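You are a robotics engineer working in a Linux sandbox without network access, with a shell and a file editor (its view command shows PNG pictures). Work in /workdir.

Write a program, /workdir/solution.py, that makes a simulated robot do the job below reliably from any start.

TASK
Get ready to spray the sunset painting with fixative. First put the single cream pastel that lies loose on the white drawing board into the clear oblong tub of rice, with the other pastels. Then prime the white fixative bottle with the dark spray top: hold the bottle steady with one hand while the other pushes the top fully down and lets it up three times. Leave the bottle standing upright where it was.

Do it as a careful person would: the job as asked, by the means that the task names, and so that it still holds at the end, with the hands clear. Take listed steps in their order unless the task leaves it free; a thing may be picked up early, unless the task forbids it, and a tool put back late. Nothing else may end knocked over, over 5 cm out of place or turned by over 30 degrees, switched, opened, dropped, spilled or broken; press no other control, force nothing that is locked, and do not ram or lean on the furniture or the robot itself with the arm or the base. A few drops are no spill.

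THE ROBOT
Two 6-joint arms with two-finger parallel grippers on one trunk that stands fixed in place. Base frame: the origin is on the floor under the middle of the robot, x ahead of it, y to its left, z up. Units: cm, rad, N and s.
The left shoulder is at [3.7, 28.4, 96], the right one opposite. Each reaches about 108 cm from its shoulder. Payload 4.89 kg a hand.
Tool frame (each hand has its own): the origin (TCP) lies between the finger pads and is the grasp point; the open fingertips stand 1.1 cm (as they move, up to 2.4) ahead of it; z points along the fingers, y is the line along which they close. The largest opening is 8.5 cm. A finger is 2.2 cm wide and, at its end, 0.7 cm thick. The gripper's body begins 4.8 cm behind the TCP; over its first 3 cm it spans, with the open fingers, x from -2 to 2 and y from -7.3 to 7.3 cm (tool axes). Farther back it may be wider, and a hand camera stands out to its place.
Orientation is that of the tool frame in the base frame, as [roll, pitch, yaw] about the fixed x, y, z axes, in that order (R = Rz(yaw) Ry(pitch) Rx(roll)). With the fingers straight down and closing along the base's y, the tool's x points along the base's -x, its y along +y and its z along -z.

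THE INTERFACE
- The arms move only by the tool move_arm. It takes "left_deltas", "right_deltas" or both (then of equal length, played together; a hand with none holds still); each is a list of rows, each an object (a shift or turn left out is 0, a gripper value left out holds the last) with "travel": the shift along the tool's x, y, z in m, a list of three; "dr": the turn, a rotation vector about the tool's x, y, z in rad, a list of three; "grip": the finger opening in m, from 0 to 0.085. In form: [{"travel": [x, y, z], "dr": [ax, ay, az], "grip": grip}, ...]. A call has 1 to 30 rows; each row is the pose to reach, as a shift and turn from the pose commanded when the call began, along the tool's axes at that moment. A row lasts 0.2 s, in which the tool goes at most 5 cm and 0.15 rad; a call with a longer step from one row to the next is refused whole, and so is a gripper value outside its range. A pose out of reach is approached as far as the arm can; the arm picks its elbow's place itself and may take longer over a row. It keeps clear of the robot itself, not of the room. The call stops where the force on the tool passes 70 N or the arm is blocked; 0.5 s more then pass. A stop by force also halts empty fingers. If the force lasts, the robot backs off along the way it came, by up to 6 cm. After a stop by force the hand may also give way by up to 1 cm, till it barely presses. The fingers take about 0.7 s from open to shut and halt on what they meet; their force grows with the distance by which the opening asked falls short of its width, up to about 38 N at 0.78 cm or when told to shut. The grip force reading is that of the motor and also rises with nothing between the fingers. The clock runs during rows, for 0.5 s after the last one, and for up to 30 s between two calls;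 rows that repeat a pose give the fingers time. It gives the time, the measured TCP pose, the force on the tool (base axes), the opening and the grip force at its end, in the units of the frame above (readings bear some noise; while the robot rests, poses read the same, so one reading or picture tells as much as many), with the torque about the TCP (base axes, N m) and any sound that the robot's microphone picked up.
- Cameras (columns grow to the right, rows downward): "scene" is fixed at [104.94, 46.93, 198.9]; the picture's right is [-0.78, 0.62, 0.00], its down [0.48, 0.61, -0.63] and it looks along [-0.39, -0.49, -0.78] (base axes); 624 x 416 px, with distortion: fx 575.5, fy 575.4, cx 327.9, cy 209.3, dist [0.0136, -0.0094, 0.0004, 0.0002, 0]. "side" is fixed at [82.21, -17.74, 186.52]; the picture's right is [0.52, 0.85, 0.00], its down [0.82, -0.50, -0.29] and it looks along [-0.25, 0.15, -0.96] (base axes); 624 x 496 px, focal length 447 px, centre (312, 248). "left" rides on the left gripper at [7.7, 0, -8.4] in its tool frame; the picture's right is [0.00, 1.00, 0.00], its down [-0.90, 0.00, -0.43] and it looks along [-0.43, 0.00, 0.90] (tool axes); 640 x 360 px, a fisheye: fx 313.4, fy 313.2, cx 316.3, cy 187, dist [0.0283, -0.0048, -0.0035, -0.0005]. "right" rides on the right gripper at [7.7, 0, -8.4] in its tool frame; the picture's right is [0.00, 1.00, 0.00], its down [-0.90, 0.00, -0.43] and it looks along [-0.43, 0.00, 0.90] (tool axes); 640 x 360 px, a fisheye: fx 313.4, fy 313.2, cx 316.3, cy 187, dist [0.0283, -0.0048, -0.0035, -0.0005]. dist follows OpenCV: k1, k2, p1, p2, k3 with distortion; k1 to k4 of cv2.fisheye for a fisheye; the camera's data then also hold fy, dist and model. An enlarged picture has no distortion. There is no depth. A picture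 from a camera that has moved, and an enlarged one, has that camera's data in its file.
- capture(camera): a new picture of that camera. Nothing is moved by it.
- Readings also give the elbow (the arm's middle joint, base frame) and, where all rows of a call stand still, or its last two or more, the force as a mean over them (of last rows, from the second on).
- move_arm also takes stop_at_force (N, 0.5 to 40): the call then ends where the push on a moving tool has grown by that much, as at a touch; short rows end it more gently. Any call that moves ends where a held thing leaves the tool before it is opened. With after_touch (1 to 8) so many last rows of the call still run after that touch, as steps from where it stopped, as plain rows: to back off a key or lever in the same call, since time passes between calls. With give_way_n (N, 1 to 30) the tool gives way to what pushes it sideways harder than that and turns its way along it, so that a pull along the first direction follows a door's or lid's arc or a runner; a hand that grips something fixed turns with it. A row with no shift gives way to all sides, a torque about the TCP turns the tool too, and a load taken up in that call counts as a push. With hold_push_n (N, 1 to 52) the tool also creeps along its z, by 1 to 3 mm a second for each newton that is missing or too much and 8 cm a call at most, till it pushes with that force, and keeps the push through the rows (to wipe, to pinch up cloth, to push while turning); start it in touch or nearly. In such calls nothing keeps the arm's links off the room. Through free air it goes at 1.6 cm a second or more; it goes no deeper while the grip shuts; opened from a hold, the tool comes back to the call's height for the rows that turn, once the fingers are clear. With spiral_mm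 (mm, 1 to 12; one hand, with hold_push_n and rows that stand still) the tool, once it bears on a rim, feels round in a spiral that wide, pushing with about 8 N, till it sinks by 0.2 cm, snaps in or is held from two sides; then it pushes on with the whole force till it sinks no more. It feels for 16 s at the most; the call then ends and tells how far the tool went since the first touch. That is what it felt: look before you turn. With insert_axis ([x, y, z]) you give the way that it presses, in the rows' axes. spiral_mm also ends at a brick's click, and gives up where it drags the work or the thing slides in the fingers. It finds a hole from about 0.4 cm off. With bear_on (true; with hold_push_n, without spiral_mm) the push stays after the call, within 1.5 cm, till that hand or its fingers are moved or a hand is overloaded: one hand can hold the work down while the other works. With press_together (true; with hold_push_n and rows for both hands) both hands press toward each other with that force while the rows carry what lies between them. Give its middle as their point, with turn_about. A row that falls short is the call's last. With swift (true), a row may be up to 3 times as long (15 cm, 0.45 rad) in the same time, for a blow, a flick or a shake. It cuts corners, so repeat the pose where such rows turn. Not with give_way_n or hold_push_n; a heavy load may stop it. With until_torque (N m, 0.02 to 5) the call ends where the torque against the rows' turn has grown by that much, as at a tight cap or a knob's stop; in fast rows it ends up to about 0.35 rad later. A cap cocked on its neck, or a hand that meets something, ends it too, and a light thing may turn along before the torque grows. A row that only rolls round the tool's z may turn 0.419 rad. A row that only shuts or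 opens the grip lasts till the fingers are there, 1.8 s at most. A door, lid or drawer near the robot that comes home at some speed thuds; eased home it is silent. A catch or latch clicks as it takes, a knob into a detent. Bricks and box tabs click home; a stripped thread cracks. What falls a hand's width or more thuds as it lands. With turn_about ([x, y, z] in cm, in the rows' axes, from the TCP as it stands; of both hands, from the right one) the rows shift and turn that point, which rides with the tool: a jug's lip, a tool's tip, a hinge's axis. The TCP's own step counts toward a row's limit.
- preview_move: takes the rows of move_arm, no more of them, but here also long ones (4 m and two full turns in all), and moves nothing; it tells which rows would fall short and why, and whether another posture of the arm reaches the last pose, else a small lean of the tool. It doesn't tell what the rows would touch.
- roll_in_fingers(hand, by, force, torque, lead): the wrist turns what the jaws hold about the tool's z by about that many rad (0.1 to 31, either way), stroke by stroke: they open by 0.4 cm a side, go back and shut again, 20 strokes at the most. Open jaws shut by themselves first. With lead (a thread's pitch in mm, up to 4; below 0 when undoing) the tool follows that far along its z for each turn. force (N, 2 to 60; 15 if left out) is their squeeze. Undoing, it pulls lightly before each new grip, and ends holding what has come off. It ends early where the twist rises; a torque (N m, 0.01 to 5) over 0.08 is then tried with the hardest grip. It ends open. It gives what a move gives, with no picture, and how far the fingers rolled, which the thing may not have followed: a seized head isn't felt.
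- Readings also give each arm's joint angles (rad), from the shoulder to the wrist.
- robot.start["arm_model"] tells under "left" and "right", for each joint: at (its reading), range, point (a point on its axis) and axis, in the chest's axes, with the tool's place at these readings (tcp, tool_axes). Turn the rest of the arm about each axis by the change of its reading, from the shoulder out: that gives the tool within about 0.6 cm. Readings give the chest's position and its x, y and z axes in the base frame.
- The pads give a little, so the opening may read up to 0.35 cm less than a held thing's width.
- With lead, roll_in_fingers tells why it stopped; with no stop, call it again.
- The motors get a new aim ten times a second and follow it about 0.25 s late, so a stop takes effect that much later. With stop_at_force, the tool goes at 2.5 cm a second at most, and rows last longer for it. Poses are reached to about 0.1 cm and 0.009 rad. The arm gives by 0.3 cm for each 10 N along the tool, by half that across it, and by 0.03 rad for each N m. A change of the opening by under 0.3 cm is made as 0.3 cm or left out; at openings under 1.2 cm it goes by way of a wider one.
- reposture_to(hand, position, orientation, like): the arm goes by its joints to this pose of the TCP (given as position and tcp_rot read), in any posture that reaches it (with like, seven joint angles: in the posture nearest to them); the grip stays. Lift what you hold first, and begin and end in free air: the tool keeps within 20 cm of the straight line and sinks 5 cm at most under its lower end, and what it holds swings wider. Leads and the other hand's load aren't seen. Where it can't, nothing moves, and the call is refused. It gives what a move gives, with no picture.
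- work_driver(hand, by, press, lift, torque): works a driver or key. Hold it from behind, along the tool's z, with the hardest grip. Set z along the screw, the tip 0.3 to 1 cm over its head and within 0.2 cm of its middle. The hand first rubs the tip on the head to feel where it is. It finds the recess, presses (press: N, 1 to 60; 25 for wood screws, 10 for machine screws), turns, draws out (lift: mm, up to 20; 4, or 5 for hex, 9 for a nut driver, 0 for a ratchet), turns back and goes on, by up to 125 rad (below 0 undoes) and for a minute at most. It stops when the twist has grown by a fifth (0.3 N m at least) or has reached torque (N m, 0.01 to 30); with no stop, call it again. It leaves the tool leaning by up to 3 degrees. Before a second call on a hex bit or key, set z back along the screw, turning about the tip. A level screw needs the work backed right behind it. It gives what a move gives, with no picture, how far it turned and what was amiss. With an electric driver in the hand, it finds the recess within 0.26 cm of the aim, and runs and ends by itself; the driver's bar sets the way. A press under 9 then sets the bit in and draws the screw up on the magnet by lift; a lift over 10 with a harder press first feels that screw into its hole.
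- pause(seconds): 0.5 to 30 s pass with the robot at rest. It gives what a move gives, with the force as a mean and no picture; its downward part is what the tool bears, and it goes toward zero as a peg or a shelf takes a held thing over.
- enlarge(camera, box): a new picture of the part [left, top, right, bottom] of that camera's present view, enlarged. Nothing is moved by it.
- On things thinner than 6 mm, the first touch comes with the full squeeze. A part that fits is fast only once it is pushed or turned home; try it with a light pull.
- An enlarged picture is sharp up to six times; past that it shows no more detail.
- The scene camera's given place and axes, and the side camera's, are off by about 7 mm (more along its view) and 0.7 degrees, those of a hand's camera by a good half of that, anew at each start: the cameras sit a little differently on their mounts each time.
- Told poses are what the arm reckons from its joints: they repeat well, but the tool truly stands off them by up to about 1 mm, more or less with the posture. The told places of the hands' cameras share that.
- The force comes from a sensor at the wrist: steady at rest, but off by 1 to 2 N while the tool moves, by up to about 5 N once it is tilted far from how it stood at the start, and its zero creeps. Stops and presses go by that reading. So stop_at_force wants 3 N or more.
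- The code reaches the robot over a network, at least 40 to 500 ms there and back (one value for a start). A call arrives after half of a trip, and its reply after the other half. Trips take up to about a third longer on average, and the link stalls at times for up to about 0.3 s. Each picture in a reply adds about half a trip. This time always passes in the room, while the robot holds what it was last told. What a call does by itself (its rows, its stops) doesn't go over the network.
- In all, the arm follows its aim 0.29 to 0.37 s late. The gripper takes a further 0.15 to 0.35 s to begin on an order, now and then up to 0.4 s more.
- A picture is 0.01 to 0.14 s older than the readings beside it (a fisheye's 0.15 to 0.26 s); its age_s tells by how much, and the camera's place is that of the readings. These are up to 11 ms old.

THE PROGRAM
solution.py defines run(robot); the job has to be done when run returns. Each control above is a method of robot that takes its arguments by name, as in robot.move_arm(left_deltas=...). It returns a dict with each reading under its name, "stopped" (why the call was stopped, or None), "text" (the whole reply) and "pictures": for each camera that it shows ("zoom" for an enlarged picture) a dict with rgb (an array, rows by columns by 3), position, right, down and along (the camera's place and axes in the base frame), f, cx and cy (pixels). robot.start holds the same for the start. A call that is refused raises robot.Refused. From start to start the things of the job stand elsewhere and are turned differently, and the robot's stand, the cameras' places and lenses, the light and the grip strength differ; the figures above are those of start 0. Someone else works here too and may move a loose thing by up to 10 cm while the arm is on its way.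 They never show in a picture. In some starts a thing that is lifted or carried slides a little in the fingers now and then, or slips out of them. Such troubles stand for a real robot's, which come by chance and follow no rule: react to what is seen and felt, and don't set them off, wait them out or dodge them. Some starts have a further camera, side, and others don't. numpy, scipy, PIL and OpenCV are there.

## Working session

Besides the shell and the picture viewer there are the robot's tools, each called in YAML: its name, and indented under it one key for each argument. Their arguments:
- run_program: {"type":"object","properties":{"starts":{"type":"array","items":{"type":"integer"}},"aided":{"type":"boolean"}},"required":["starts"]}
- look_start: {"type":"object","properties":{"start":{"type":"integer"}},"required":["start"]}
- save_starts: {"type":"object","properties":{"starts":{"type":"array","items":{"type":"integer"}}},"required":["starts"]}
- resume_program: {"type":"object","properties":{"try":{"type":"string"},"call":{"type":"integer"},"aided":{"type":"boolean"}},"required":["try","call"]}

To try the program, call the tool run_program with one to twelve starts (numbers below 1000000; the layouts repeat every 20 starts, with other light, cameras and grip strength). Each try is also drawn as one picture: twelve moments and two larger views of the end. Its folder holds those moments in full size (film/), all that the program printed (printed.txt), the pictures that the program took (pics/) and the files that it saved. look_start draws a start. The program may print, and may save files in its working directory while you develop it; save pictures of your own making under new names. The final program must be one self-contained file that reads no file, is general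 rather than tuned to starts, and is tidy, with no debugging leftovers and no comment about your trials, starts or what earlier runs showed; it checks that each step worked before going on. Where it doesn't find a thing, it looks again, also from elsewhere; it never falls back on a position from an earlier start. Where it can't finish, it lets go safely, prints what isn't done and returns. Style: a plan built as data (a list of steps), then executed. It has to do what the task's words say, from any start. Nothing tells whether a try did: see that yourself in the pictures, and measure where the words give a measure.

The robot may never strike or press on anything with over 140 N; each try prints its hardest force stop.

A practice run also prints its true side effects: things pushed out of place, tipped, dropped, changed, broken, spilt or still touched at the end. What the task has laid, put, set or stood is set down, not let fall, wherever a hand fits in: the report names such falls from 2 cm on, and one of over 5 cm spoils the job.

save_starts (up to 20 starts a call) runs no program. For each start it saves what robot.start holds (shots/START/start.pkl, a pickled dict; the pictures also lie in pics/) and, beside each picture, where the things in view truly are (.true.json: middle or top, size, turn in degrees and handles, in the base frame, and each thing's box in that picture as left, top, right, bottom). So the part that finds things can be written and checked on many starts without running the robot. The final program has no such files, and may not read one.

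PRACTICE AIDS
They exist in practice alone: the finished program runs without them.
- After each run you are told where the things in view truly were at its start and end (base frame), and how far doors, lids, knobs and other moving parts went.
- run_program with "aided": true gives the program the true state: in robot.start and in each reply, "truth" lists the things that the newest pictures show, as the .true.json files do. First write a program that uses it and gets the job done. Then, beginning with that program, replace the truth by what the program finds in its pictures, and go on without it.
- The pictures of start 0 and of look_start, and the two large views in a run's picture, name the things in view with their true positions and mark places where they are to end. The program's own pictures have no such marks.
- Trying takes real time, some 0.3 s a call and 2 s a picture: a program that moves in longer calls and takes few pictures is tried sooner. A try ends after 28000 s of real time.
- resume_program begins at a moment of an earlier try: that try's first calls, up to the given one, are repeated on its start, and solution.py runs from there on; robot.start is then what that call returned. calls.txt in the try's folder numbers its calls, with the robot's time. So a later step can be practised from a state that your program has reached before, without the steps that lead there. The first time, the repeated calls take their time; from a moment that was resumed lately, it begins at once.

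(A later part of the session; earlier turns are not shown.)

View /workdir/v/drop.png

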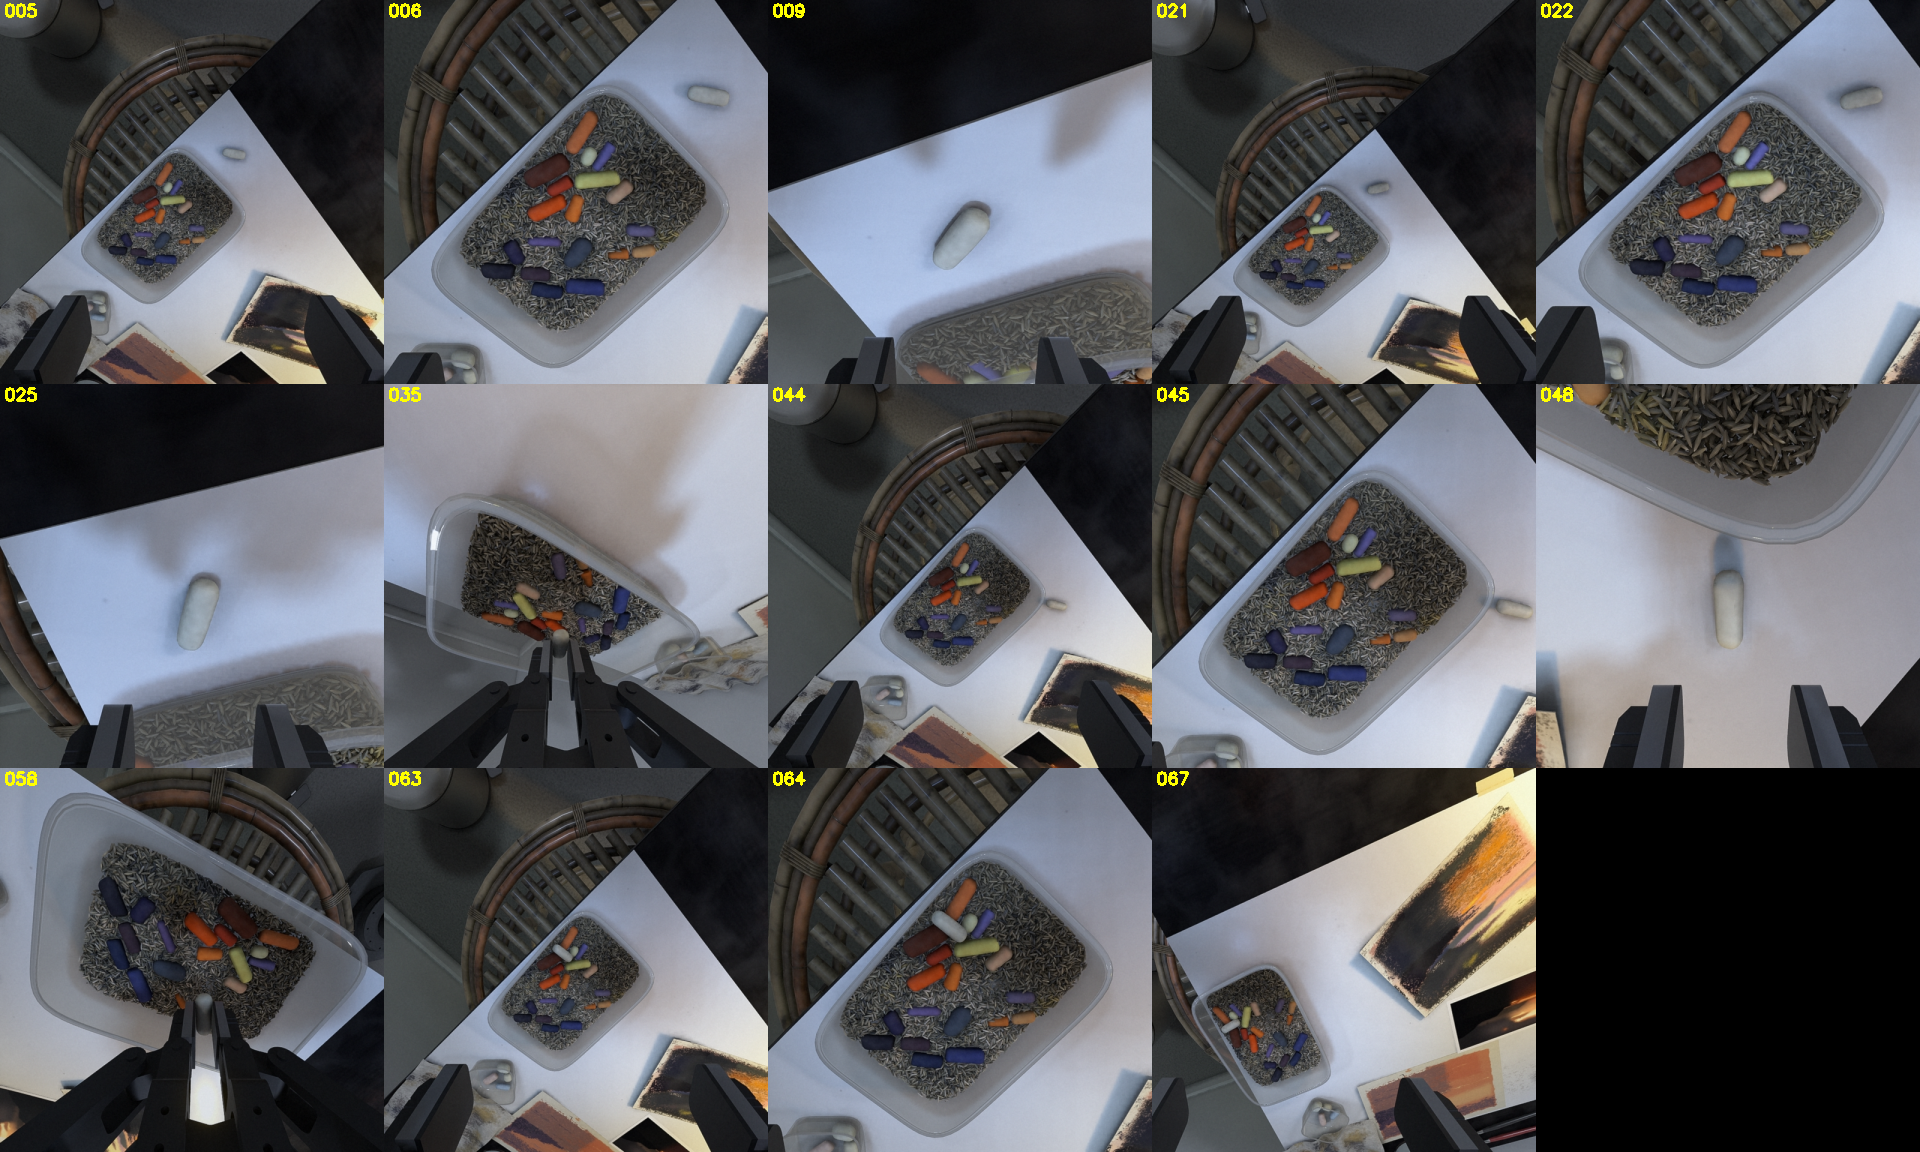

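View /workdir/v/drop2.png

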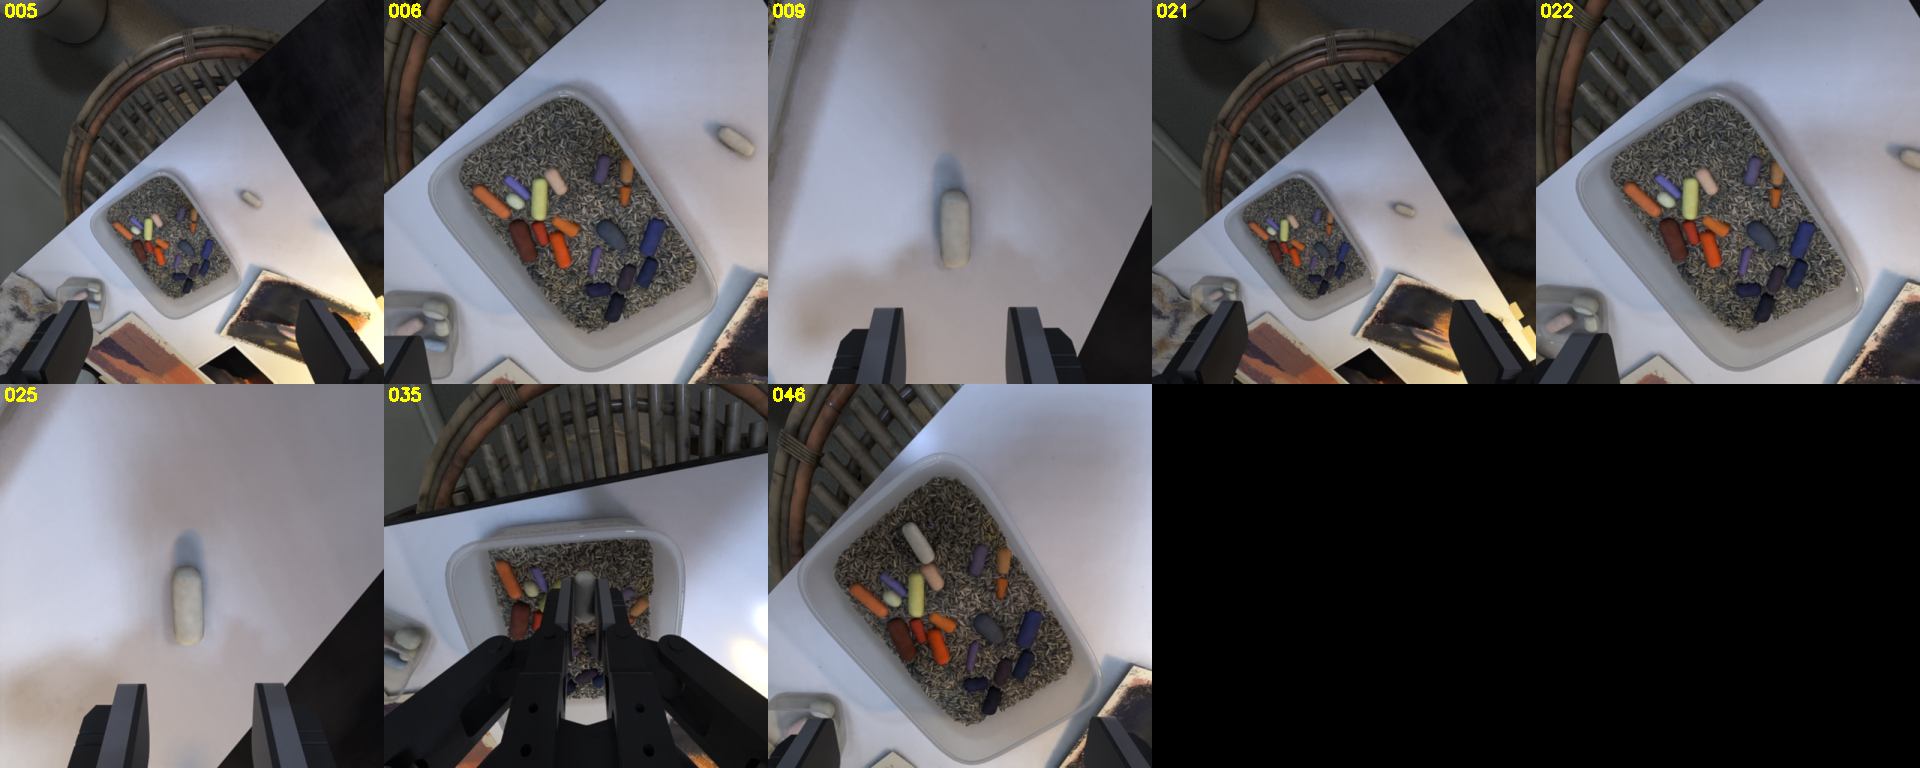

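```bash
cd /workdir && cp solution.py solution_v2.py && grep -h -A7 "## pick up" runs/013_start6[0-4]/log.txt runs/013_start55/log.txt| cut -c1-170 | head -60; for d in runs/01[2-7]_*; do awk -v d=$d 'NR>8 && NR<32 && $4=="move_arm"{dt=$2-p; if(dt>5.5&&dt<6.3) printf "%s call %d %.1f\n", d,$1,dt} {p=$2}' $d/calls.txt; done; cat > solution.py <<'E'
def run(robot):
    def show(tag, r):
        print(tag, r['t'], r['right_position'], r['right_contact_force'], r['right_grip_width'], r['right_grip_force'], r['stopped'])
    print(robot.start['text'][:1200])
    show('start', robot.start)
    for i in range(3):
        r = robot.pause(seconds=1.0); show('pause', r)
    print(r['text'][:600])
E
```

```text
## pick up the pastel
    choose_grasp [77.97 -9.84 82.45] h -2 lean 0 open 2.6 w 1.2 [0.1s]
      8 15.5 r [77.93, -9.9, 90.44] [0.4, 0.3, 0.1] 2.6 0.0 
      9 19.2 r [77.97, -9.83, 83.67] [-0.2, 0.1, 0.1] 2.6 0.1 
      10 21.5 r [78.01, -9.84, 82.56] [-0.3, 0.5, 1.0] 2.6 0.6 stopped in row 7 (right hand): the force on the tool changed by as much as was asked; the commanded pose no
      11 22.6 r [78.01, -9.85, 82.77] [-0.2, 0.3, 0.0] 2.6 0.0 
      12 24.8 r [78.02, -9.85, 82.77] [-0.3, 0.3, 0.2] 1.17 17.4 
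      13 26.5 r [77.97, -9.85, 88.72] [0.1, 0.2, -0.6] 1.17 17.7 
--
## pick up the pastel
    choose_grasp [ 71.62 -18.18  82.51] h 298 lean 12 open 3.6 w 1.2 [0.1s]
      8 14.8 r [70.86, -16.78, 90.35] [-0.9, -0.3, -0.1] 3.52 0.0 
      9 18.3 r [71.6, -18.18, 83.68] [-1.3, 0.0, 0.3] 3.52 0.1 
      10 20.4 r [71.59, -18.13, 82.56] [-0.6, -0.8, 0.6] 3.52 0.0 stopped in row 7 (right hand): the force on the tool changed by as much as was asked; the commanded pose
      11 21.4 r [71.59, -18.13, 82.94] [-1.0, -0.4, -0.6] 3.52 0.0 
      12 23.4 r [71.6, -18.14, 83.14] [-0.9, 1.4, 3.9] 1.09 16.3 
      13 24.9 r [71.59, -18.14, 88.54] [-0.8, 0.0, -0.4] 1.09 16.5 
--
## pick up the pastel
    choose_grasp [78.84 -0.08 82.45] h -20 lean 0 open 2.6 w 1.2 [0.1s]
      8 15.5 r [78.85, -0.07, 90.38] [-0.2, 0.2, 0.4] 2.55 0.0 
      9 19.3 r [78.86, -0.1, 83.73] [0.4, 0.1, 0.3] 2.55 0.1 
      10 21.5 r [78.86, -0.11, 82.58] [0.3, 0.0, 1.7] 2.58 0.0 stopped in row 7 (right hand): the force on the tool changed by as much as was asked; the commanded pose no
      11 22.6 r [78.84, -0.12, 82.85] [0.2, 0.3, -0.1] 2.58 0.0 
      12 24.4 r [78.85, -0.12, 82.85] [0.2, 0.3, 0.0] 1.16 16.6 
      13 26.1 r [78.86, -0.11, 88.72] [-0.2, 0.1, -0.6] 1.16 16.6 
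--
## pick up the pastel
    choose_grasp [ 65.42 -10.33  82.45] h 68 lean 0 open 2.6 w 1.2 [0.1s]
      8 16.9 r [65.47, -10.36, 90.49] [0.3, -0.6, 0.1] 2.63 0.1 
      9 20.8 r [65.42, -10.4, 83.59] [0.2, -1.1, 0.1] 2.63 0.1 
      10 23.2 r [65.41, -10.39, 82.45] [-0.5, -1.1, 0.3] 2.63 0.0 stopped in row 7 (right hand): the force on the tool changed by as much as was asked; the commanded pose
      11 24.6 r [65.41, -10.41, 82.74] [0.1, -0.4, -0.5] 2.63 0.1 
      12 26.5 r [65.41, -10.4, 82.74] [-0.1, -0.7, -0.7] 1.15 16.2 
      13 28.4 r [65.4, -10.38, 88.63] [-0.4, -1.0, -0.2] 1.15 16.7 
--
## pick up the pastel
    choose_grasp [ 71.23 -15.79  82.45] h -54 lean 0 open 2.6 w 1.2 [0.1s]
      8 15.0 r [71.26, -15.84, 90.54] [-0.3, -0.5, 0.5] 2.65 0.1 
      9 18.6 r [71.21, -15.82, 83.62] [0.3, -0.2, 1.0] 2.65 0.1 
      10 20.8 r [71.22, -15.81, 82.52] [-0.4, 0.1, 1.4] 2.65 0.8 stopped in row 7 (right hand): the force on the tool changed by as much as was asked; the commanded pose 
      11 21.7 r [71.23, -15.8, 82.78] [-0.2, 0.2, 0.8] 2.65 0.0 
      12 23.3 r [71.23, -15.79, 82.79] [-0.3, 0.0, 0.6] 1.15 18.6 
      13 24.9 r [71.21, -15.79, 88.65] [0.2, -0.6, 0.9] 1.15 18.8 
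--
## pick up the pastel
    choose_grasp [ 75.5  -11.94  82.45] h 66 lean 0 open 2.6 w 1.2 [0.1s]
      8 13.6 r [75.52, -12.01, 90.48] [0.1, -0.6, -0.3] 2.55 0.1 
      9 17.0 r [75.49, -11.94, 83.57] [-0.1, 0.0, 0.3] 2.55 0.1 
      10 19.1 r [75.53, -11.95, 82.55] [-0.2, -0.3, 0.9] 2.59 0.3 stopped in row 7 (right hand): the force on the tool changed by as much as was asked; the commanded pose
      11 19.9 r [75.49, -11.95, 82.75] [0.1, 0.0, 0.3] 2.59 0.0 
      12 21.9 r [75.51, -11.96, 82.86] [0.0, -0.3, -0.1] 1.15 18.8 
      13 23.3 r [75.52, -11.96, 88.65] [0.0, 0.0, 0.0] 1.15 19.0 
runs/014_start80 call 11 5.9
runs/014_start83 call 21 6.3
runs/014_start87 call 12 5.9
runs/015_start107 call 12 6.0
runs/016_start108 call 11 6.2
runs/017_start115 call 12 6.0
runs/017_start117 call 12 5.9
runs/017_start4121 call 12 5.9
runs/017_start4121 call 24 6.0
```

resume_program:
  try: "017_start4121"
  call: 24

```text
start 4121: the program ran to its end; ended at 56 s after 3 calls; force stops 0; side effects: pastel cream is still touched; picture: runs/018_start4121/film.png
truly, at the start (base frame, cm): cream pastel middle [71.9, -18.6, 80.7], turned -96.0 degrees; rice tub middle [82.5, -27.8, 82.8], turned -41.0 degrees; fixative bottle middle [70.1, 13.1, 89.0], turned -139.0 degrees; fixative pump middle [70.1, 13.1, 99.6], slid to -0.0 (shut 0.0, open 0.6)
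truly, at the end (base frame, cm): cream pastel middle [72.1, -18.8, 80.7], turned -72.0 degrees; rice tub middle [82.5, -27.8, 82.8], turned -41.0 degrees; fixative bottle middle [70.1, 13.1, 89.0], turned -139.0 degrees; fixative pump middle [70.1, 13.1, 99.6], slid to -0.0 (shut 0.0, open 0.6); lavender pastel middle [76.9, -26.1, 81.0], turned -32.0 degrees; pink pastel middle [79.6, -24.8, 81.1], turned -46.0 degrees; terracotta pastel middle [75.2, -27.9, 81.1], turned -31.0 degrees; pale green pastel middle [76.9, -27.3, 81.0], turned -29.0 degrees; yellow pastel middle [78.7, -26.6, 81.1], turned -80.0 degrees; mauve pastel middle [82.8, -22.9, 81.0], turned -88.0 degrees; peach pastel middle [84.7, -22.5, 81.0], turned -77.0 degrees; red pastel middle [79.5, -29.6, 81.0], turned -56.0 degrees; orange pastel middle [81.2, -28.3, 81.1], turned 161.0 degrees; brown pastel middle [78.3, -30.5, 81.3], turned -58.0 degrees; tangerine pastel middle [85.1, -24.6, 81.0], turned -78.0 degrees; vermilion pastel middle [81.3, -30.5, 81.1], turned -60.0 degrees
truly, parts that move: fixative pump slides from 0 (shut) to 6 (open) mm: -0 at the start, -0 to -0 on the way, -0 at the end
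t: 51.0
left_position: [45.28, 14.1, 120.43]
left_tcp_rot: [3.142, 0.0, -3.141]
left_contact_force: [0.2, -0.2, 0.4]
left_mean force: [0.27, -0.21, 0.42]
left_moment: [0.05, 0.04, -0.01]
left_grip_width: 8.52
left_grip_force: 0.0
left_joint angles: [0.337, -0.058, 0.0, 1.47, 1.412, 1.571, 0.337]
left_elbow: [3.52, 42.1, 138.41]
right_position: [71.94, -18.38, 83.06]
right_tcp_rot: [-3.141, 0.417, 1.92]
right_contact_force: [0.2, -0.6, 1.1]
right_mean force: [0.46, -0.29, 1.22]
right_moment: [0.13, 0.07, 0.02]
right_grip_width: 1.16
right_grip_force: 3.2
right_joint angles: [0.293, 0.714, 0.0, 1.491, 2.229, 1.988, 1.508]
right_elbow: [32.4, -33.29, 128.1]
right joints allow a turn about the tool's z of: [1.396, -4.538]
chest position: [0.0, -0.0, 96.0]
chest axes: [[1.0, 0.0, 0.0], [0.0, 1.0, 0.0], [0.0, 0.0, 1.0]]
start 51.0 [71.94, -18.38, 83.06] [0.2, -0.6, 1.1] 1.16 3.2 None
pause 52.5 [71.94, -18.38, 83.06] [0.3, -0.4, 1.3] 1.16 3.3 None
pause 54.0 [71.94, -18.38, 83.06] [0.5, -0.1, 1.3] 1.16 3.3 None
pause 55.6 [71.94, -18.38, 83.05] [0.4, -0.2, 1.3] 1.16 2.8 None
t: 55.6
left_position: [45.28, 14.1, 120.43]
left_tcp_rot: [3.142, 0.0, -3.141]
left_contact_force: [0.3, -0.6, 0.5]
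left_mean force: [0.29, -0.19, 0.42]
left_moment: [0.1, 0.06, -0.01]
left_grip_width: 8.52
left_grip_force: 0.2
left_joint angles: [0.337, -0.058, 0.0, 1.47, 1.412, 1.571, 0.337]
left_elbow: [3.52, 42.1, 138.41]
right_position: [71.94, -18.38, 83.05]
right_tcp_rot: [-3.141, 0.417, 1.92]
right_contact_force: [0.4, -0.2, 1.3]
right_mean force: [0.38, -0.3, 1.22]
right_moment: [0.1, 0.1, 0.0]
right_grip_width: 1.16
right_grip_force: 2.8
right_joint angles: [0.293, 0.714, 0.0, 1.491
```

```bash
cd /workdir && grep -B8 -A2 -i "crash" runs/0*/log.txt | cut -c1-230 | head -70; cat > solution.py <<'E'
def run(robot):
    def grip(g, n=2, z=0.0):
        t = T[0]
        r = robot.move_arm(right_deltas=[{'grip': g / 100, 'travel': [0, 0, z / 100]}] * n); T[0] = r['t']
        print(f"ask {g:.2f} dt {r['t']-t:.1f} width {r['right_grip_width']} force {r['right_grip_force']} z {r['right_position'][2]} {r.get('heard') or ''}")
    T = [robot.start['t']]
    for g in (1.0, 0.95, 0.95, 0.9, 0.85, 0.8, 0.7, 0.6, 0.5, 0.3, 0.0):
        grip(g); grip(2.2)
    grip(2.2, z=-4)
    for g in (1.0, 0.95, 0.9, 0.85, 0.8, 0.7):
        grip(g); grip(2.2)
E
```

```text
runs/006_start31/log.txt-      13 26.7 r [74.39, -9.98, 88.91] [2.2, -0.8, 0.3] 1.18 26.1 
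runs/006_start31/log.txt-## lay the pastel in the tub
runs/006_start31/log.txt-    choose_laying [ 83.06 -21.32  83.39] h 80 lean -24 open 2.0 w 1.2 [0.2s]
runs/006_start31/log.txt-      14 29.5 r [83.09, -21.39, 89.07] [1.8, -0.3, 0.7] 1.18 26.2 
runs/006_start31/log.txt-      15 enlarge {'camera': 'right', 'box': [130, 3, 547, 360]}
runs/006_start31/log.txt-    find_tub [ 80.79 -22.13  80.85] 40 (0.66) err [-0.11 -0.33] -4 [0.4s]
runs/006_start31/log.txt-      16 31.3 r [83.04, -21.28, 88.91] [1.5, -0.5, 0.6] 1.18 26.0 
runs/006_start31/log.txt-      17 33.7 r [83.1, -21.34, 85.03] [1.7, -0.2, 0.8] 1.18 26.1 
runs/006_start31/log.txt:      18 36.3 r [83.1, -21.36, 83.54] [1.5, -0.5, 0.7] 0.57 0.1 stopped in row 9 (right hand): the force on the tool changed by as much as was asked; the commanded pose now lies on the row's line, as far a
runs/006_start31/log.txt-!! Again the pastel slipped out of the fingers
runs/006_start31/log.txt-## find the pastel and the tub
```

resume_program:
  try: "017_start4121"
  call: 23

```text
start 4121: the program ran to its end; ended at 129 s after 35 calls; force stops 0; side effects: none; picture: runs/019_start4121/film.png
truly, at the start (base frame, cm): cream pastel middle [71.9, -18.6, 80.7], turned -96.0 degrees; rice tub middle [82.5, -27.8, 82.8], turned -41.0 degrees; fixative bottle middle [70.1, 13.1, 89.0], turned -139.0 degrees; fixative pump middle [70.1, 13.1, 99.6], slid to -0.0 (shut 0.0, open 0.6)
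truly, at the end (base frame, cm): cream pastel middle [72.1, -18.8, 80.7], turned -71.0 degrees; rice tub middle [82.5, -27.8, 82.8], turned -41.0 degrees; fixative bottle middle [70.1, 13.1, 89.0], turned -139.0 degrees; fixative pump middle [70.1, 13.1, 99.6], slid to -0.0 (shut 0.0, open 0.6); lavender pastel middle [76.9, -26.1, 81.0], turned -32.0 degrees; pink pastel middle [79.6, -24.8, 81.1], turned -46.0 degrees; terracotta pastel middle [75.2, -27.9, 81.1], turned -31.0 degrees; pale green pastel middle [76.9, -27.3, 81.0], turned -29.0 degrees; yellow pastel middle [78.7, -26.6, 81.1], turned -80.0 degrees; mauve pastel middle [82.8, -22.9, 81.0], turned -88.0 degrees; peach pastel middle [84.7, -22.5, 81.0], turned -77.0 degrees; red pastel middle [79.5, -29.6, 81.0], turned -56.0 degrees; orange pastel middle [81.2, -28.3, 81.1], turned 161.0 degrees; brown pastel middle [78.3, -30.5, 81.3], turned -58.0 degrees; tangerine pastel middle [85.1, -24.6, 81.0], turned -78.0 degrees; vermilion pastel middle [81.3, -30.5, 81.1], turned -60.0 degrees
truly, parts that move: fixative pump slides from 0 (shut) to 6 (open) mm: -0 at the start, -0 to -0 on the way, -0 at the end
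ask 1.00 dt 6.0 width 1.16 force 2.8 z 83.07 
ask 2.20 dt 1.3 width 2.24 force 0.1 z 83.06 
ask 0.95 dt 5.9 width 1.16 force 5.3 z 83.06 
ask 2.20 dt 1.5 width 2.2 force 0.0 z 83.06 
ask 0.95 dt 1.9 width 1.16 force 2.1 z 83.07 
ask 2.20 dt 1.5 width 2.24 force 0.1 z 83.06 
ask 0.90 dt 5.9 width 1.16 force 4.6 z 83.06 
ask 2.20 dt 1.5 width 2.2 force 0.1 z 83.06 
ask 0.85 dt 5.9 width 1.16 force 5.2 z 83.06 
ask 2.20 dt 1.5 width 2.2 force 0.2 z 83.06 
ask 0.80 dt 5.9 width 1.16 force 5.7 z 83.06 
ask 2.20 dt 1.5 width 2.2 force 0.1 z 83.06 
ask 0.70 dt 5.9 width 1.16 force 8.9 z 83.06 
ask 2.20 dt 1.5 width 2.2 force 0.1 z 83.06 
ask 0.60 dt 6.0 width 1.16 force 9.6 z 83.06 
ask 2.20 dt 1.5 width 2.16 force 0.1 z 83.06 
ask 0.50 dt 2.3 width 1.16 force 20.2 z 83.06 
ask 2.20 dt 1.3 width 2.24 force 0.0 z 83.07 
ask 0.30 dt 1.7 width 1.16 force 14.9 z 83.06 
ask 2.20 dt 1.5 width 2.24 force 0.1 z 83.06 
ask 0.00 dt 1.7 width 1.16 force 19.8 z 83.06 
ask 2.20 dt 1.5 width 2.24 force 0.0 z 83.06 
ask 2.20 dt 1.1 width 2.24 force 0.1 z 86.66 
ask 1.00 dt 1.5 width 1.04 force 0.0 z 86.66 
ask 2.20 dt 1.5 width 2.24 force 0.0 z 86.66 
ask 0.95 dt 1.3 width 0.88 force 0.0 z 86.66 
ask 2.20 dt 1.5 width 2.2 force 0.1 z 86.66 
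ask 0.90 dt 1.5 width 1.0 force 0.1 z 86.66 
ask 2.20 dt 1.3 width 2.2 force 0.0 z 86.66 
ask 0.85 dt 1.6 width 0.75 force 0.0 z 86.66 
ask 2.20 dt 1.5 width 2.16 force 0.1 z 86.66 
ask 0.80 dt 1.5 width 0.75 force 0.1 z 86.66 
ask 2.20 dt 1.5 width 2.24 force 0.1 z 86.66 
ask 0.70 dt 1.5 width 0.72 force 0.1 z 86.66 
ask 2.20 dt 1.5 width 2.2 force 0.2 z 86.66
```

resume_program:
  try: "017_start115"
  call: 11

```text
start 115: the program ran to its end; ended at 111 s after 35 calls; force stops 0; side effects: none; picture: runs/020_start115/film.png
truly, at the start (base frame, cm): cream pastel middle [75.4, -11.8, 80.7], turned -118.0 degrees; rice tub middle [83.4, -22.8, 82.8], turned 39.0 degrees; fixative bottle middle [86.4, 29.4, 89.0], turned 0.0 degrees; fixative pump middle [86.4, 29.4, 99.6], slid to -0.0 (shut 0.0, open 0.6)
truly, at the end (base frame, cm): cream pastel middle [75.5, -11.8, 80.7], turned -114.0 degrees; rice tub middle [83.4, -22.8, 82.8], turned 39.0 degrees; fixative bottle middle [86.4, 29.4, 89.0], turned 0.0 degrees; fixative pump middle [86.4, 29.4, 99.6], slid to -0.0 (shut 0.0, open 0.6); peach pastel middle [78.6, -19.8, 81.0], turned 3.0 degrees; tangerine pastel middle [80.7, -19.7, 81.0], turned 3.0 degrees; indigo pastel middle [83.9, -17.1, 81.2], turned -11.0 degrees; mauve pastel middle [78.7, -21.7, 81.0], turned -7.0 degrees; slate grey pastel middle [84.0, -20.4, 81.3], turned 47.0 degrees; navy pastel middle [87.2, -17.0, 81.1], turned -14.0 degrees; pink pastel middle [80.0, -25.1, 81.1], turned 34.0 degrees; aubergine pastel middle [87.9, -18.7, 81.1], turned -9.0 degrees; orange pastel middle [83.7, -24.2, 81.1], turned -118.0 degrees; violet pastel middle [86.7, -21.5, 80.9], turned -6.0 degrees; yellow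 pastel middle [81.6, -26.4, 81.1], turned 1.0 degrees; vermilion pastel middle [85.9, -24.4, 81.1], turned 20.0 degrees
truly, parts that move: fixative pump slides from 0 (shut) to 6 (open) mm: -0 at the start, -0 to -0 on the way, -0 at the end
ask 1.00 dt 6.0 width 1.16 force 3.3 z 82.73 
ask 2.20 dt 1.7 width 2.21 force 0.0 z 82.73 
ask 0.95 dt 6.1 width 1.16 force 2.3 z 82.73 
ask 2.20 dt 1.4 width 2.24 force 0.0 z 82.73 
ask 0.95 dt 6.1 width 1.16 force 4.8 z 82.73 
ask 2.20 dt 1.7 width 2.21 force 0.1 z 82.73 
ask 0.90 dt 6.1 width 1.16 force 6.6 z 82.73 
ask 2.20 dt 1.6 width 2.21 force 0.0 z 82.73 
ask 0.85 dt 1.7 width 1.16 force 5.7 z 82.73 
ask 2.20 dt 1.7 width 2.21 force 0.0 z 82.73 
ask 0.80 dt 6.0 width 1.16 force 5.9 z 82.73 
ask 2.20 dt 1.5 width 2.21 force 0.0 z 82.73 
ask 0.70 dt 6.1 width 1.16 force 9.8 z 82.73 
ask 2.20 dt 1.6 width 2.15 force 0.1 z 82.73 
ask 0.60 dt 1.7 width 1.16 force 10.2 z 82.73 
ask 2.20 dt 1.7 width 2.15 force 0.1 z 82.73 
ask 0.50 dt 6.1 width 1.16 force 10.8 z 82.73 
ask 2.20 dt 1.6 width 2.15 force 0.0 z 82.73 
ask 0.30 dt 1.7 width 1.16 force 14.6 z 82.73 
ask 2.20 dt 1.7 width 2.15 force 0.0 z 82.73 
ask 0.00 dt 1.6 width 1.16 force 20.6 z 82.73 
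ask 2.20 dt 1.7 width 2.24 force 0.0 z 82.73 
ask 2.20 dt 1.3 width 2.24 force 0.0 z 86.77 
ask 1.00 dt 1.4 width 1.06 force 0.0 z 86.78 
ask 2.20 dt 1.7 width 2.24 force 0.0 z 86.78 
ask 0.95 dt 1.7 width 0.89 force 0.1 z 86.78 
ask 2.20 dt 1.9 width 2.21 force 0.0 z 86.78 
ask 0.90 dt 1.6 width 0.96 force 0.0 z 86.78 
ask 2.20 dt 1.9 width 2.21 force 0.1 z 86.78 
ask 0.85 dt 2.1 width 0.76 force 0.1 z 86.78 
ask 2.20 dt 1.6 width 2.15 force 0.0 z 86.78 
ask 0.80 dt 1.7 width 0.76 force 0.0 z 86.78 
ask 2.20 dt 1.7 width 2.24 force 0.2 z 86.78 
ask 0.70 dt 1.7 width 0.73 force 0.1 z 86.77 
ask 2.20 dt 1.6 width 2.21 force 0.1 z 86.78
```

```bash
cd /workdir && for d in 014_start87 014_start80 014_start83 012_start31; do echo $d; grep -A22 "## pick up" runs/$d/log.txt | grep " r \[" | cut -c1-110 | head -32; done; grep -h -A8 "## pick up" runs/00[4-6]*/log.txt | grep " r \[" | awk '$NF+0>1 && $(NF-1)+0<1.4 && $(NF-1)+0>0.9 {print $(NF-1), $NF}' | tr '\n' ';'
```

```text
014_start87
      8 14.3 r [77.99, -5.57, 90.51] [-0.2, -0.2, -0.5] 2.57 0.1 
      9 17.8 r [78.0, -5.61, 83.62] [-0.8, 0.0, 0.6] 2.57 0.1 
      10 19.9 r [78.0, -5.62, 82.54] [0.1, 0.3, 0.8] 2.57 0.5 stopped in row 8 (right hand): the force on the 
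      11 20.9 r [77.96, -5.52, 82.75] [-0.1, -0.1, -1.3] 2.57 0.1 
      12 26.8 r [77.97, -5.52, 82.75] [-0.2, 0.2, -1.1] 1.16 4.2 
      13 28.3 r [78.01, -5.51, 88.73] [0.5, 0.3, -0.8] 1.16 4.1 
      14 31.4 r [88.11, -19.43, 88.7] [-0.8, 0.6, -0.5] 1.16 4.0 
      16 32.5 r [88.09, -19.32, 88.75] [-0.4, 0.2, -0.4] 1.16 4.0 
      17 35.8 r [88.1, -19.4, 84.96] [-0.6, 0.7, 0.0] 1.16 3.8 
      18 39.8 r [88.13, -19.38, 83.56] [0.1, 0.6, 2.2] 1.16 3.4 
      19 41.4 r [88.11, -19.38, 83.45] [0.1, 0.0, 0.1] 2.0 0.0 
      20 43.1 r [88.08, -19.41, 88.72] [0.2, 0.4, -0.9] 2.0 0.1 
      21 44.2 r [88.07, -19.39, 90.43] [0.4, 0.3, -0.6] 2.0 0.0 
      22 46.6 r [80.75, -24.05, 100.05] [-0.1, 1.0, -0.8] 8.53 0.0 
014_start80
      13 24.6 r [77.87, -10.03, 90.24] [0.0, 0.0, -0.2] 4.52 0.1 
      14 28.1 r [77.89, -10.02, 83.38] [0.4, 0.6, 0.4] 4.52 0.0 
      15 30.1 r [77.93, -10.02, 82.32] [-0.5, 0.4, 0.7] 4.52 0.2 stopped in row 7 (right hand): the force on t
      16 31.0 r [77.83, -10.04, 82.62] [-0.1, 0.2, -0.5] 4.52 0.1 
      17 32.6 r [77.83, -10.04, 82.62] [-0.2, 0.2, -0.4] 3.07 19.8 
      18 34.1 r [77.91, -10.04, 88.49] [-0.2, 0.2, -0.9] 3.07 20.1 
      19 36.8 r [76.34, -21.14, 88.53] [0.0, 0.8, -0.6] 3.07 20.1 
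      21 37.9 r [76.35, -21.14, 88.55] [-0.2, 0.4, -0.3] 3.07 19.9 
      22 41.2 r [76.37, -21.11, 84.73] [-0.2, 0.4, 0.3] 3.07 20.1 
      23 44.9 r [76.4, -21.11, 83.33] [-0.5, -0.1, 2.8] 3.07 20.5 
      24 46.4 r [76.38, -21.1, 83.23] [-0.2, 0.7, 0.4] 3.93 0.1 
      25 48.0 r [76.42, -21.18, 88.5] [-0.3, 1.3, -0.7] 3.93 0.1 
      26 49.1 r [76.4, -21.18, 90.45] [-0.2, 0.6, -0.4] 3.93 0.1 
      27 53.8 r [78.58, -26.68, 100.05] [-0.3, 0.6, -0.1] 8.53 0.0 
014_start83
      8 14.0 r [65.28, -10.17, 90.47] [0.9, -0.2, 0.3] 2.55 0.0 
      9 17.5 r [65.31, -10.24, 83.7] [0.5, 0.2, 0.1] 2.55 0.1 
      10 19.5 r [65.34, -10.23, 82.57] [0.7, -0.1, 0.1] 2.55 0.0 stopped in row 7 (right hand): the force on t
      11 20.4 r [65.34, -10.23, 82.79] [0.5, -0.2, 0.1] 2.55 0.1 
      12 22.0 r [65.34, -10.22, 82.79] [0.3, -0.3, -0.1] 1.17 18.6 
      13 23.5 r [65.36, -10.27, 88.76] [0.3, -0.6, -0.4] 1.17 18.5 
      14 25.0 r [65.35, -10.26, 88.76] [0.5, -0.7, -0.3] 2.03 0.1 
      15 26.4 r [65.35, -10.26, 88.77] [0.2, 0.0, -0.3] 0.88 0.1 
      16 29.3 r [75.16, -21.64, 88.67] [0.6, 0.3, -0.2] 0.88 0.1 
      17 30.4 r [75.18, -21.59, 90.41] [0.7, 0.0, -0.3] 0.88 0.2 
      18 32.9 r [70.5, -20.73, 114.04] [0.6, 0.1, 0.2] 8.53 0.0 
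      23 41.3 r [64.28, -11.7, 90.47] [0.9, -0.3, -0.2] 2.65 0.0 
      24 44.8 r [64.26, -11.65, 83.66] [0.5, -0.2, 0.4] 2.65 0.0 
      25 46.7 r [64.26, -11.67, 82.61] [0.2, 0.2, 0.6] 2.65 0.1 stopped in row 7 (right hand): the force on th
      26 47.5 r [64.29, -11.67, 82.81] [0.0, 0.0, 0.0] 2.65 0.1 
      27 49.2 r [64.28, -11.67, 82.81] [0.0, -0.1, 0.1] 1.17 16.8 
      28 50.6 r [64.28, -11.69, 88.72] [0.7, 0.3, 0.2] 1.12 17.5 
      29 53.9 r [74.86, -20.55, 88.77] [1.1, 0.3, -0.5] 1.17 17.5 
      31 55.0 r [74.82, -20.56, 88.72] [0.7, 0.4, 0.0] 1.17 16.7 
      32 58.2 r [74.8, -20.57, 84.96] [0.3, 0.2, 0.1] 1.17 17.9 
      33 62.1 r [74.88, -20.57, 83.5] [0.5, 0.1, 2.1] 1.17 17.8 
      34 63.5 r [74.88, -20.59, 83.44] [0.7, 0.6, 0.6] 2.0 0.1 
      35 65.2 r [74.82, -20.54, 88.73] [0.6, 0.2, -0.4] 2.03 0.1 
      36 66.2 r [74.78, -20.53, 90.53] [0.4, -0.1, 0.4] 2.03 0.1 
      37 68.3 r [79.5, -18.19, 99.94] [0.5, 0.1, -0.2] 8.48 0.1 
012_start31
      8 15.8 r [74.93, -7.04, 89.94] [1.8, -0.4, 0.8] 2.58 0.0 
      9 19.4 r [74.4, -10.15, 83.9] [1.4, 0.1, 0.7] 2.58 0.0 
      10 21.6 r [74.42, -10.16, 82.8] [1.3, -0.1, 1.6] 2.58 0.1 stopped in row 7 (right hand): the force on th
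      11 22.6 r [74.41, -10.13, 82.99] [1.3, -0.7, 0.5] 2.58 0.2 
      12 24.2 r [74.41, -10.13, 83.08] [1.5, 0.9, 0.7] 1.18 17.9 
      13 25.9 r [74.4, -10.14, 88.9] [1.7, -0.1, 0.5] 1.18 18.4 
      14 28.7 r [82.8, -21.21, 89.07] [1.1, 0.7, 0.4] 1.18 18.3 
      16 30.1 r [82.86, -21.14, 88.95] [1.6, 0.4, 1.4] 1.18 18.1 
      17 33.5 r [82.88, -21.21, 85.17] [1.4, -0.1, 1.5] 1.18 17.8 
      18 37.4 r [82.85, -21.18, 83.77] [1.5, 0.0, 2.0] 1.18 17.9 
      19 38.8 r [82.87, -21.18, 83.66] [1.4, -0.1, 0.9] 2.05 0.0 
      20 40.6 r [82.83, -21.19, 89.09] [1.5, -0.4, 0.2] 2.05 0.0 
      21 41.6 r [82.81, -21.19, 90.38] [1.5, 0.0, 0.2] 2.05 0.0 
      22 44.8 r [79.05, -21.58, 99.98] [0.0, 0.6, 1.0] 8.47 0.0 
1.12 17.0;1.12 16.0;1.12 17.1;1.15 23.8;1.15 23.3;1.15 24.0;1.18 26.0;1.18 26.1;1.15 23.2;1.15 23.2;1.15 18.3;1.15 18.3;1.16 16.4;1.16 16.6;1.16 23.7;1.16 23.4;1.15 20.3;1.15 20.5;1.15 23.5;1.15 24.6;1.15 16.7;1.15 16.7;1.17 21.3;1.17 21.3;1.16 17.5;1.16 17.9;1.16 17.9;1.16 18.3;
```

resume_program:
  try: "017_start115"
  call: 23

```text
start 115: the program ran to its end; ended at 107 s after 35 calls; force stops 0; side effects: pastel cream was dropped, not set down; cream pastel was let fall 7 cm into its place; picture: runs/021_start115/film.png
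truly, at the start (base frame, cm): cream pastel middle [75.4, -11.8, 80.7], turned -118.0 degrees; rice tub middle [83.4, -22.8, 82.8], turned 39.0 degrees; fixative bottle middle [86.4, 29.4, 89.0], turned 0.0 degrees; fixative pump middle [86.4, 29.4, 99.6], slid to -0.0 (shut 0.0, open 0.6)
truly, at the end (base frame, cm): cream pastel middle [75.9, -10.2, 80.7], turned -113.0 degrees; rice tub middle [83.4, -22.8, 82.8], turned 39.0 degrees; fixative bottle middle [86.4, 29.4, 89.0], turned 0.0 degrees; fixative pump middle [86.4, 29.4, 99.6], slid to -0.0 (shut 0.0, open 0.6); peach pastel middle [78.6, -19.8, 81.0], turned 3.0 degrees; indigo pastel middle [83.9, -17.1, 81.2], turned -11.0 degrees; tangerine pastel middle [80.7, -19.7, 81.0], turned 3.0 degrees; mauve pastel middle [78.7, -21.7, 81.0], turned -7.0 degrees; navy pastel middle [87.2, -17.0, 81.1], turned -14.0 degrees; slate grey pastel middle [84.0, -20.4, 81.3], turned 47.0 degrees; aubergine pastel middle [87.9, -18.7, 81.1], turned -9.0 degrees; violet pastel middle [86.7, -21.5, 80.9], turned -6.0 degrees; pink pastel middle [80.0, -25.1, 81.1], turned 34.0 degrees; orange pastel middle [83.7, -24.2, 81.1], turned -118.0 degrees; deep violet pastel middle [89.3, -20.9, 81.1], turned -71.0 degrees; black pastel middle [91.0, -19.3, 81.1], turned -11.0 degrees
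truly, parts that move: fixative pump slides from 0 (shut) to 6 (open) mm: -0 at the start, -0 to -0 on the way, -0 at the end
ask 1.00 dt 1.6 width 1.06 force 0.6 z 83.62 
ask 2.20 dt 1.7 width 2.24 force 0.0 z 83.57 
ask 0.95 dt 1.7 width 0.92 force 0.5 z 83.6 
ask 2.20 dt 1.6 width 2.24 force 0.0 z 83.55 
ask 0.95 dt 1.7 width 0.89 force 0.3 z 83.62 
ask 2.20 dt 1.7 width 2.15 force 0.1 z 83.59 
ask 0.90 dt 1.9 width 0.96 force 0.5 z 83.62 
ask 2.20 dt 1.5 width 2.15 force 0.1 z 83.62 
ask 0.85 dt 1.6 width 0.76 force 0.0 z 83.64 
ask 2.20 dt 1.7 width 2.15 force 0.0 z 83.54 
ask 0.80 dt 1.7 width 0.73 force 0.3 z 83.56 
ask 2.20 dt 1.8 width 2.24 force 0.1 z 83.56 
ask 0.70 dt 1.9 width 0.69 force 0.1 z 83.57 
ask 2.20 dt 2.1 width 2.21 force 0.0 z 83.57 
ask 0.60 dt 1.6 width 0.59 force 0.5 z 83.59 
ask 2.20 dt 1.7 width 2.21 force 0.0 z 83.59 
ask 0.50 dt 1.7 width 0.59 force 0.0 z 83.59 
ask 2.20 dt 1.7 width 2.21 force 0.1 z 83.58 
ask 0.30 dt 1.7 width 0.4 force 0.3 z 83.6 
ask 2.20 dt 1.8 width 2.21 force 0.1 z 83.6 
ask 0.00 dt 1.7 width 0.0 force 17.5 z 83.64 
ask 2.20 dt 1.7 width 2.21 force 0.0 z 83.55 
ask 2.20 dt 1.3 width 2.21 force 0.1 z 87.56 
ask 1.00 dt 1.6 width 0.99 force 0.0 z 87.56 
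ask 2.20 dt 1.7 width 2.21 force 0.0 z 87.56 
ask 0.95 dt 1.4 width 0.99 force 0.0 z 87.56 
ask 2.20 dt 1.7 width 2.21 force 0.1 z 87.56 
ask 0.90 dt 1.7 width 0.99 force 0.0 z 87.56 
ask 2.20 dt 1.7 width 2.21 force 0.0 z 87.56 
ask 0.85 dt 1.6 width 0.79 force 0.2 z 87.56 
ask 2.20 dt 1.9 width 2.21 force 0.0 z 87.56 
ask 0.80 dt 1.7 width 0.79 force 0.0 z 87.56 
ask 2.20 dt 1.7 width 2.21 force 0.0 z 87.56 
ask 0.70 dt 1.6 width 0.59 force 0.2 z 87.56 
ask 2.20 dt 1.7 width 2.21 force 0.0 z 87.56
```

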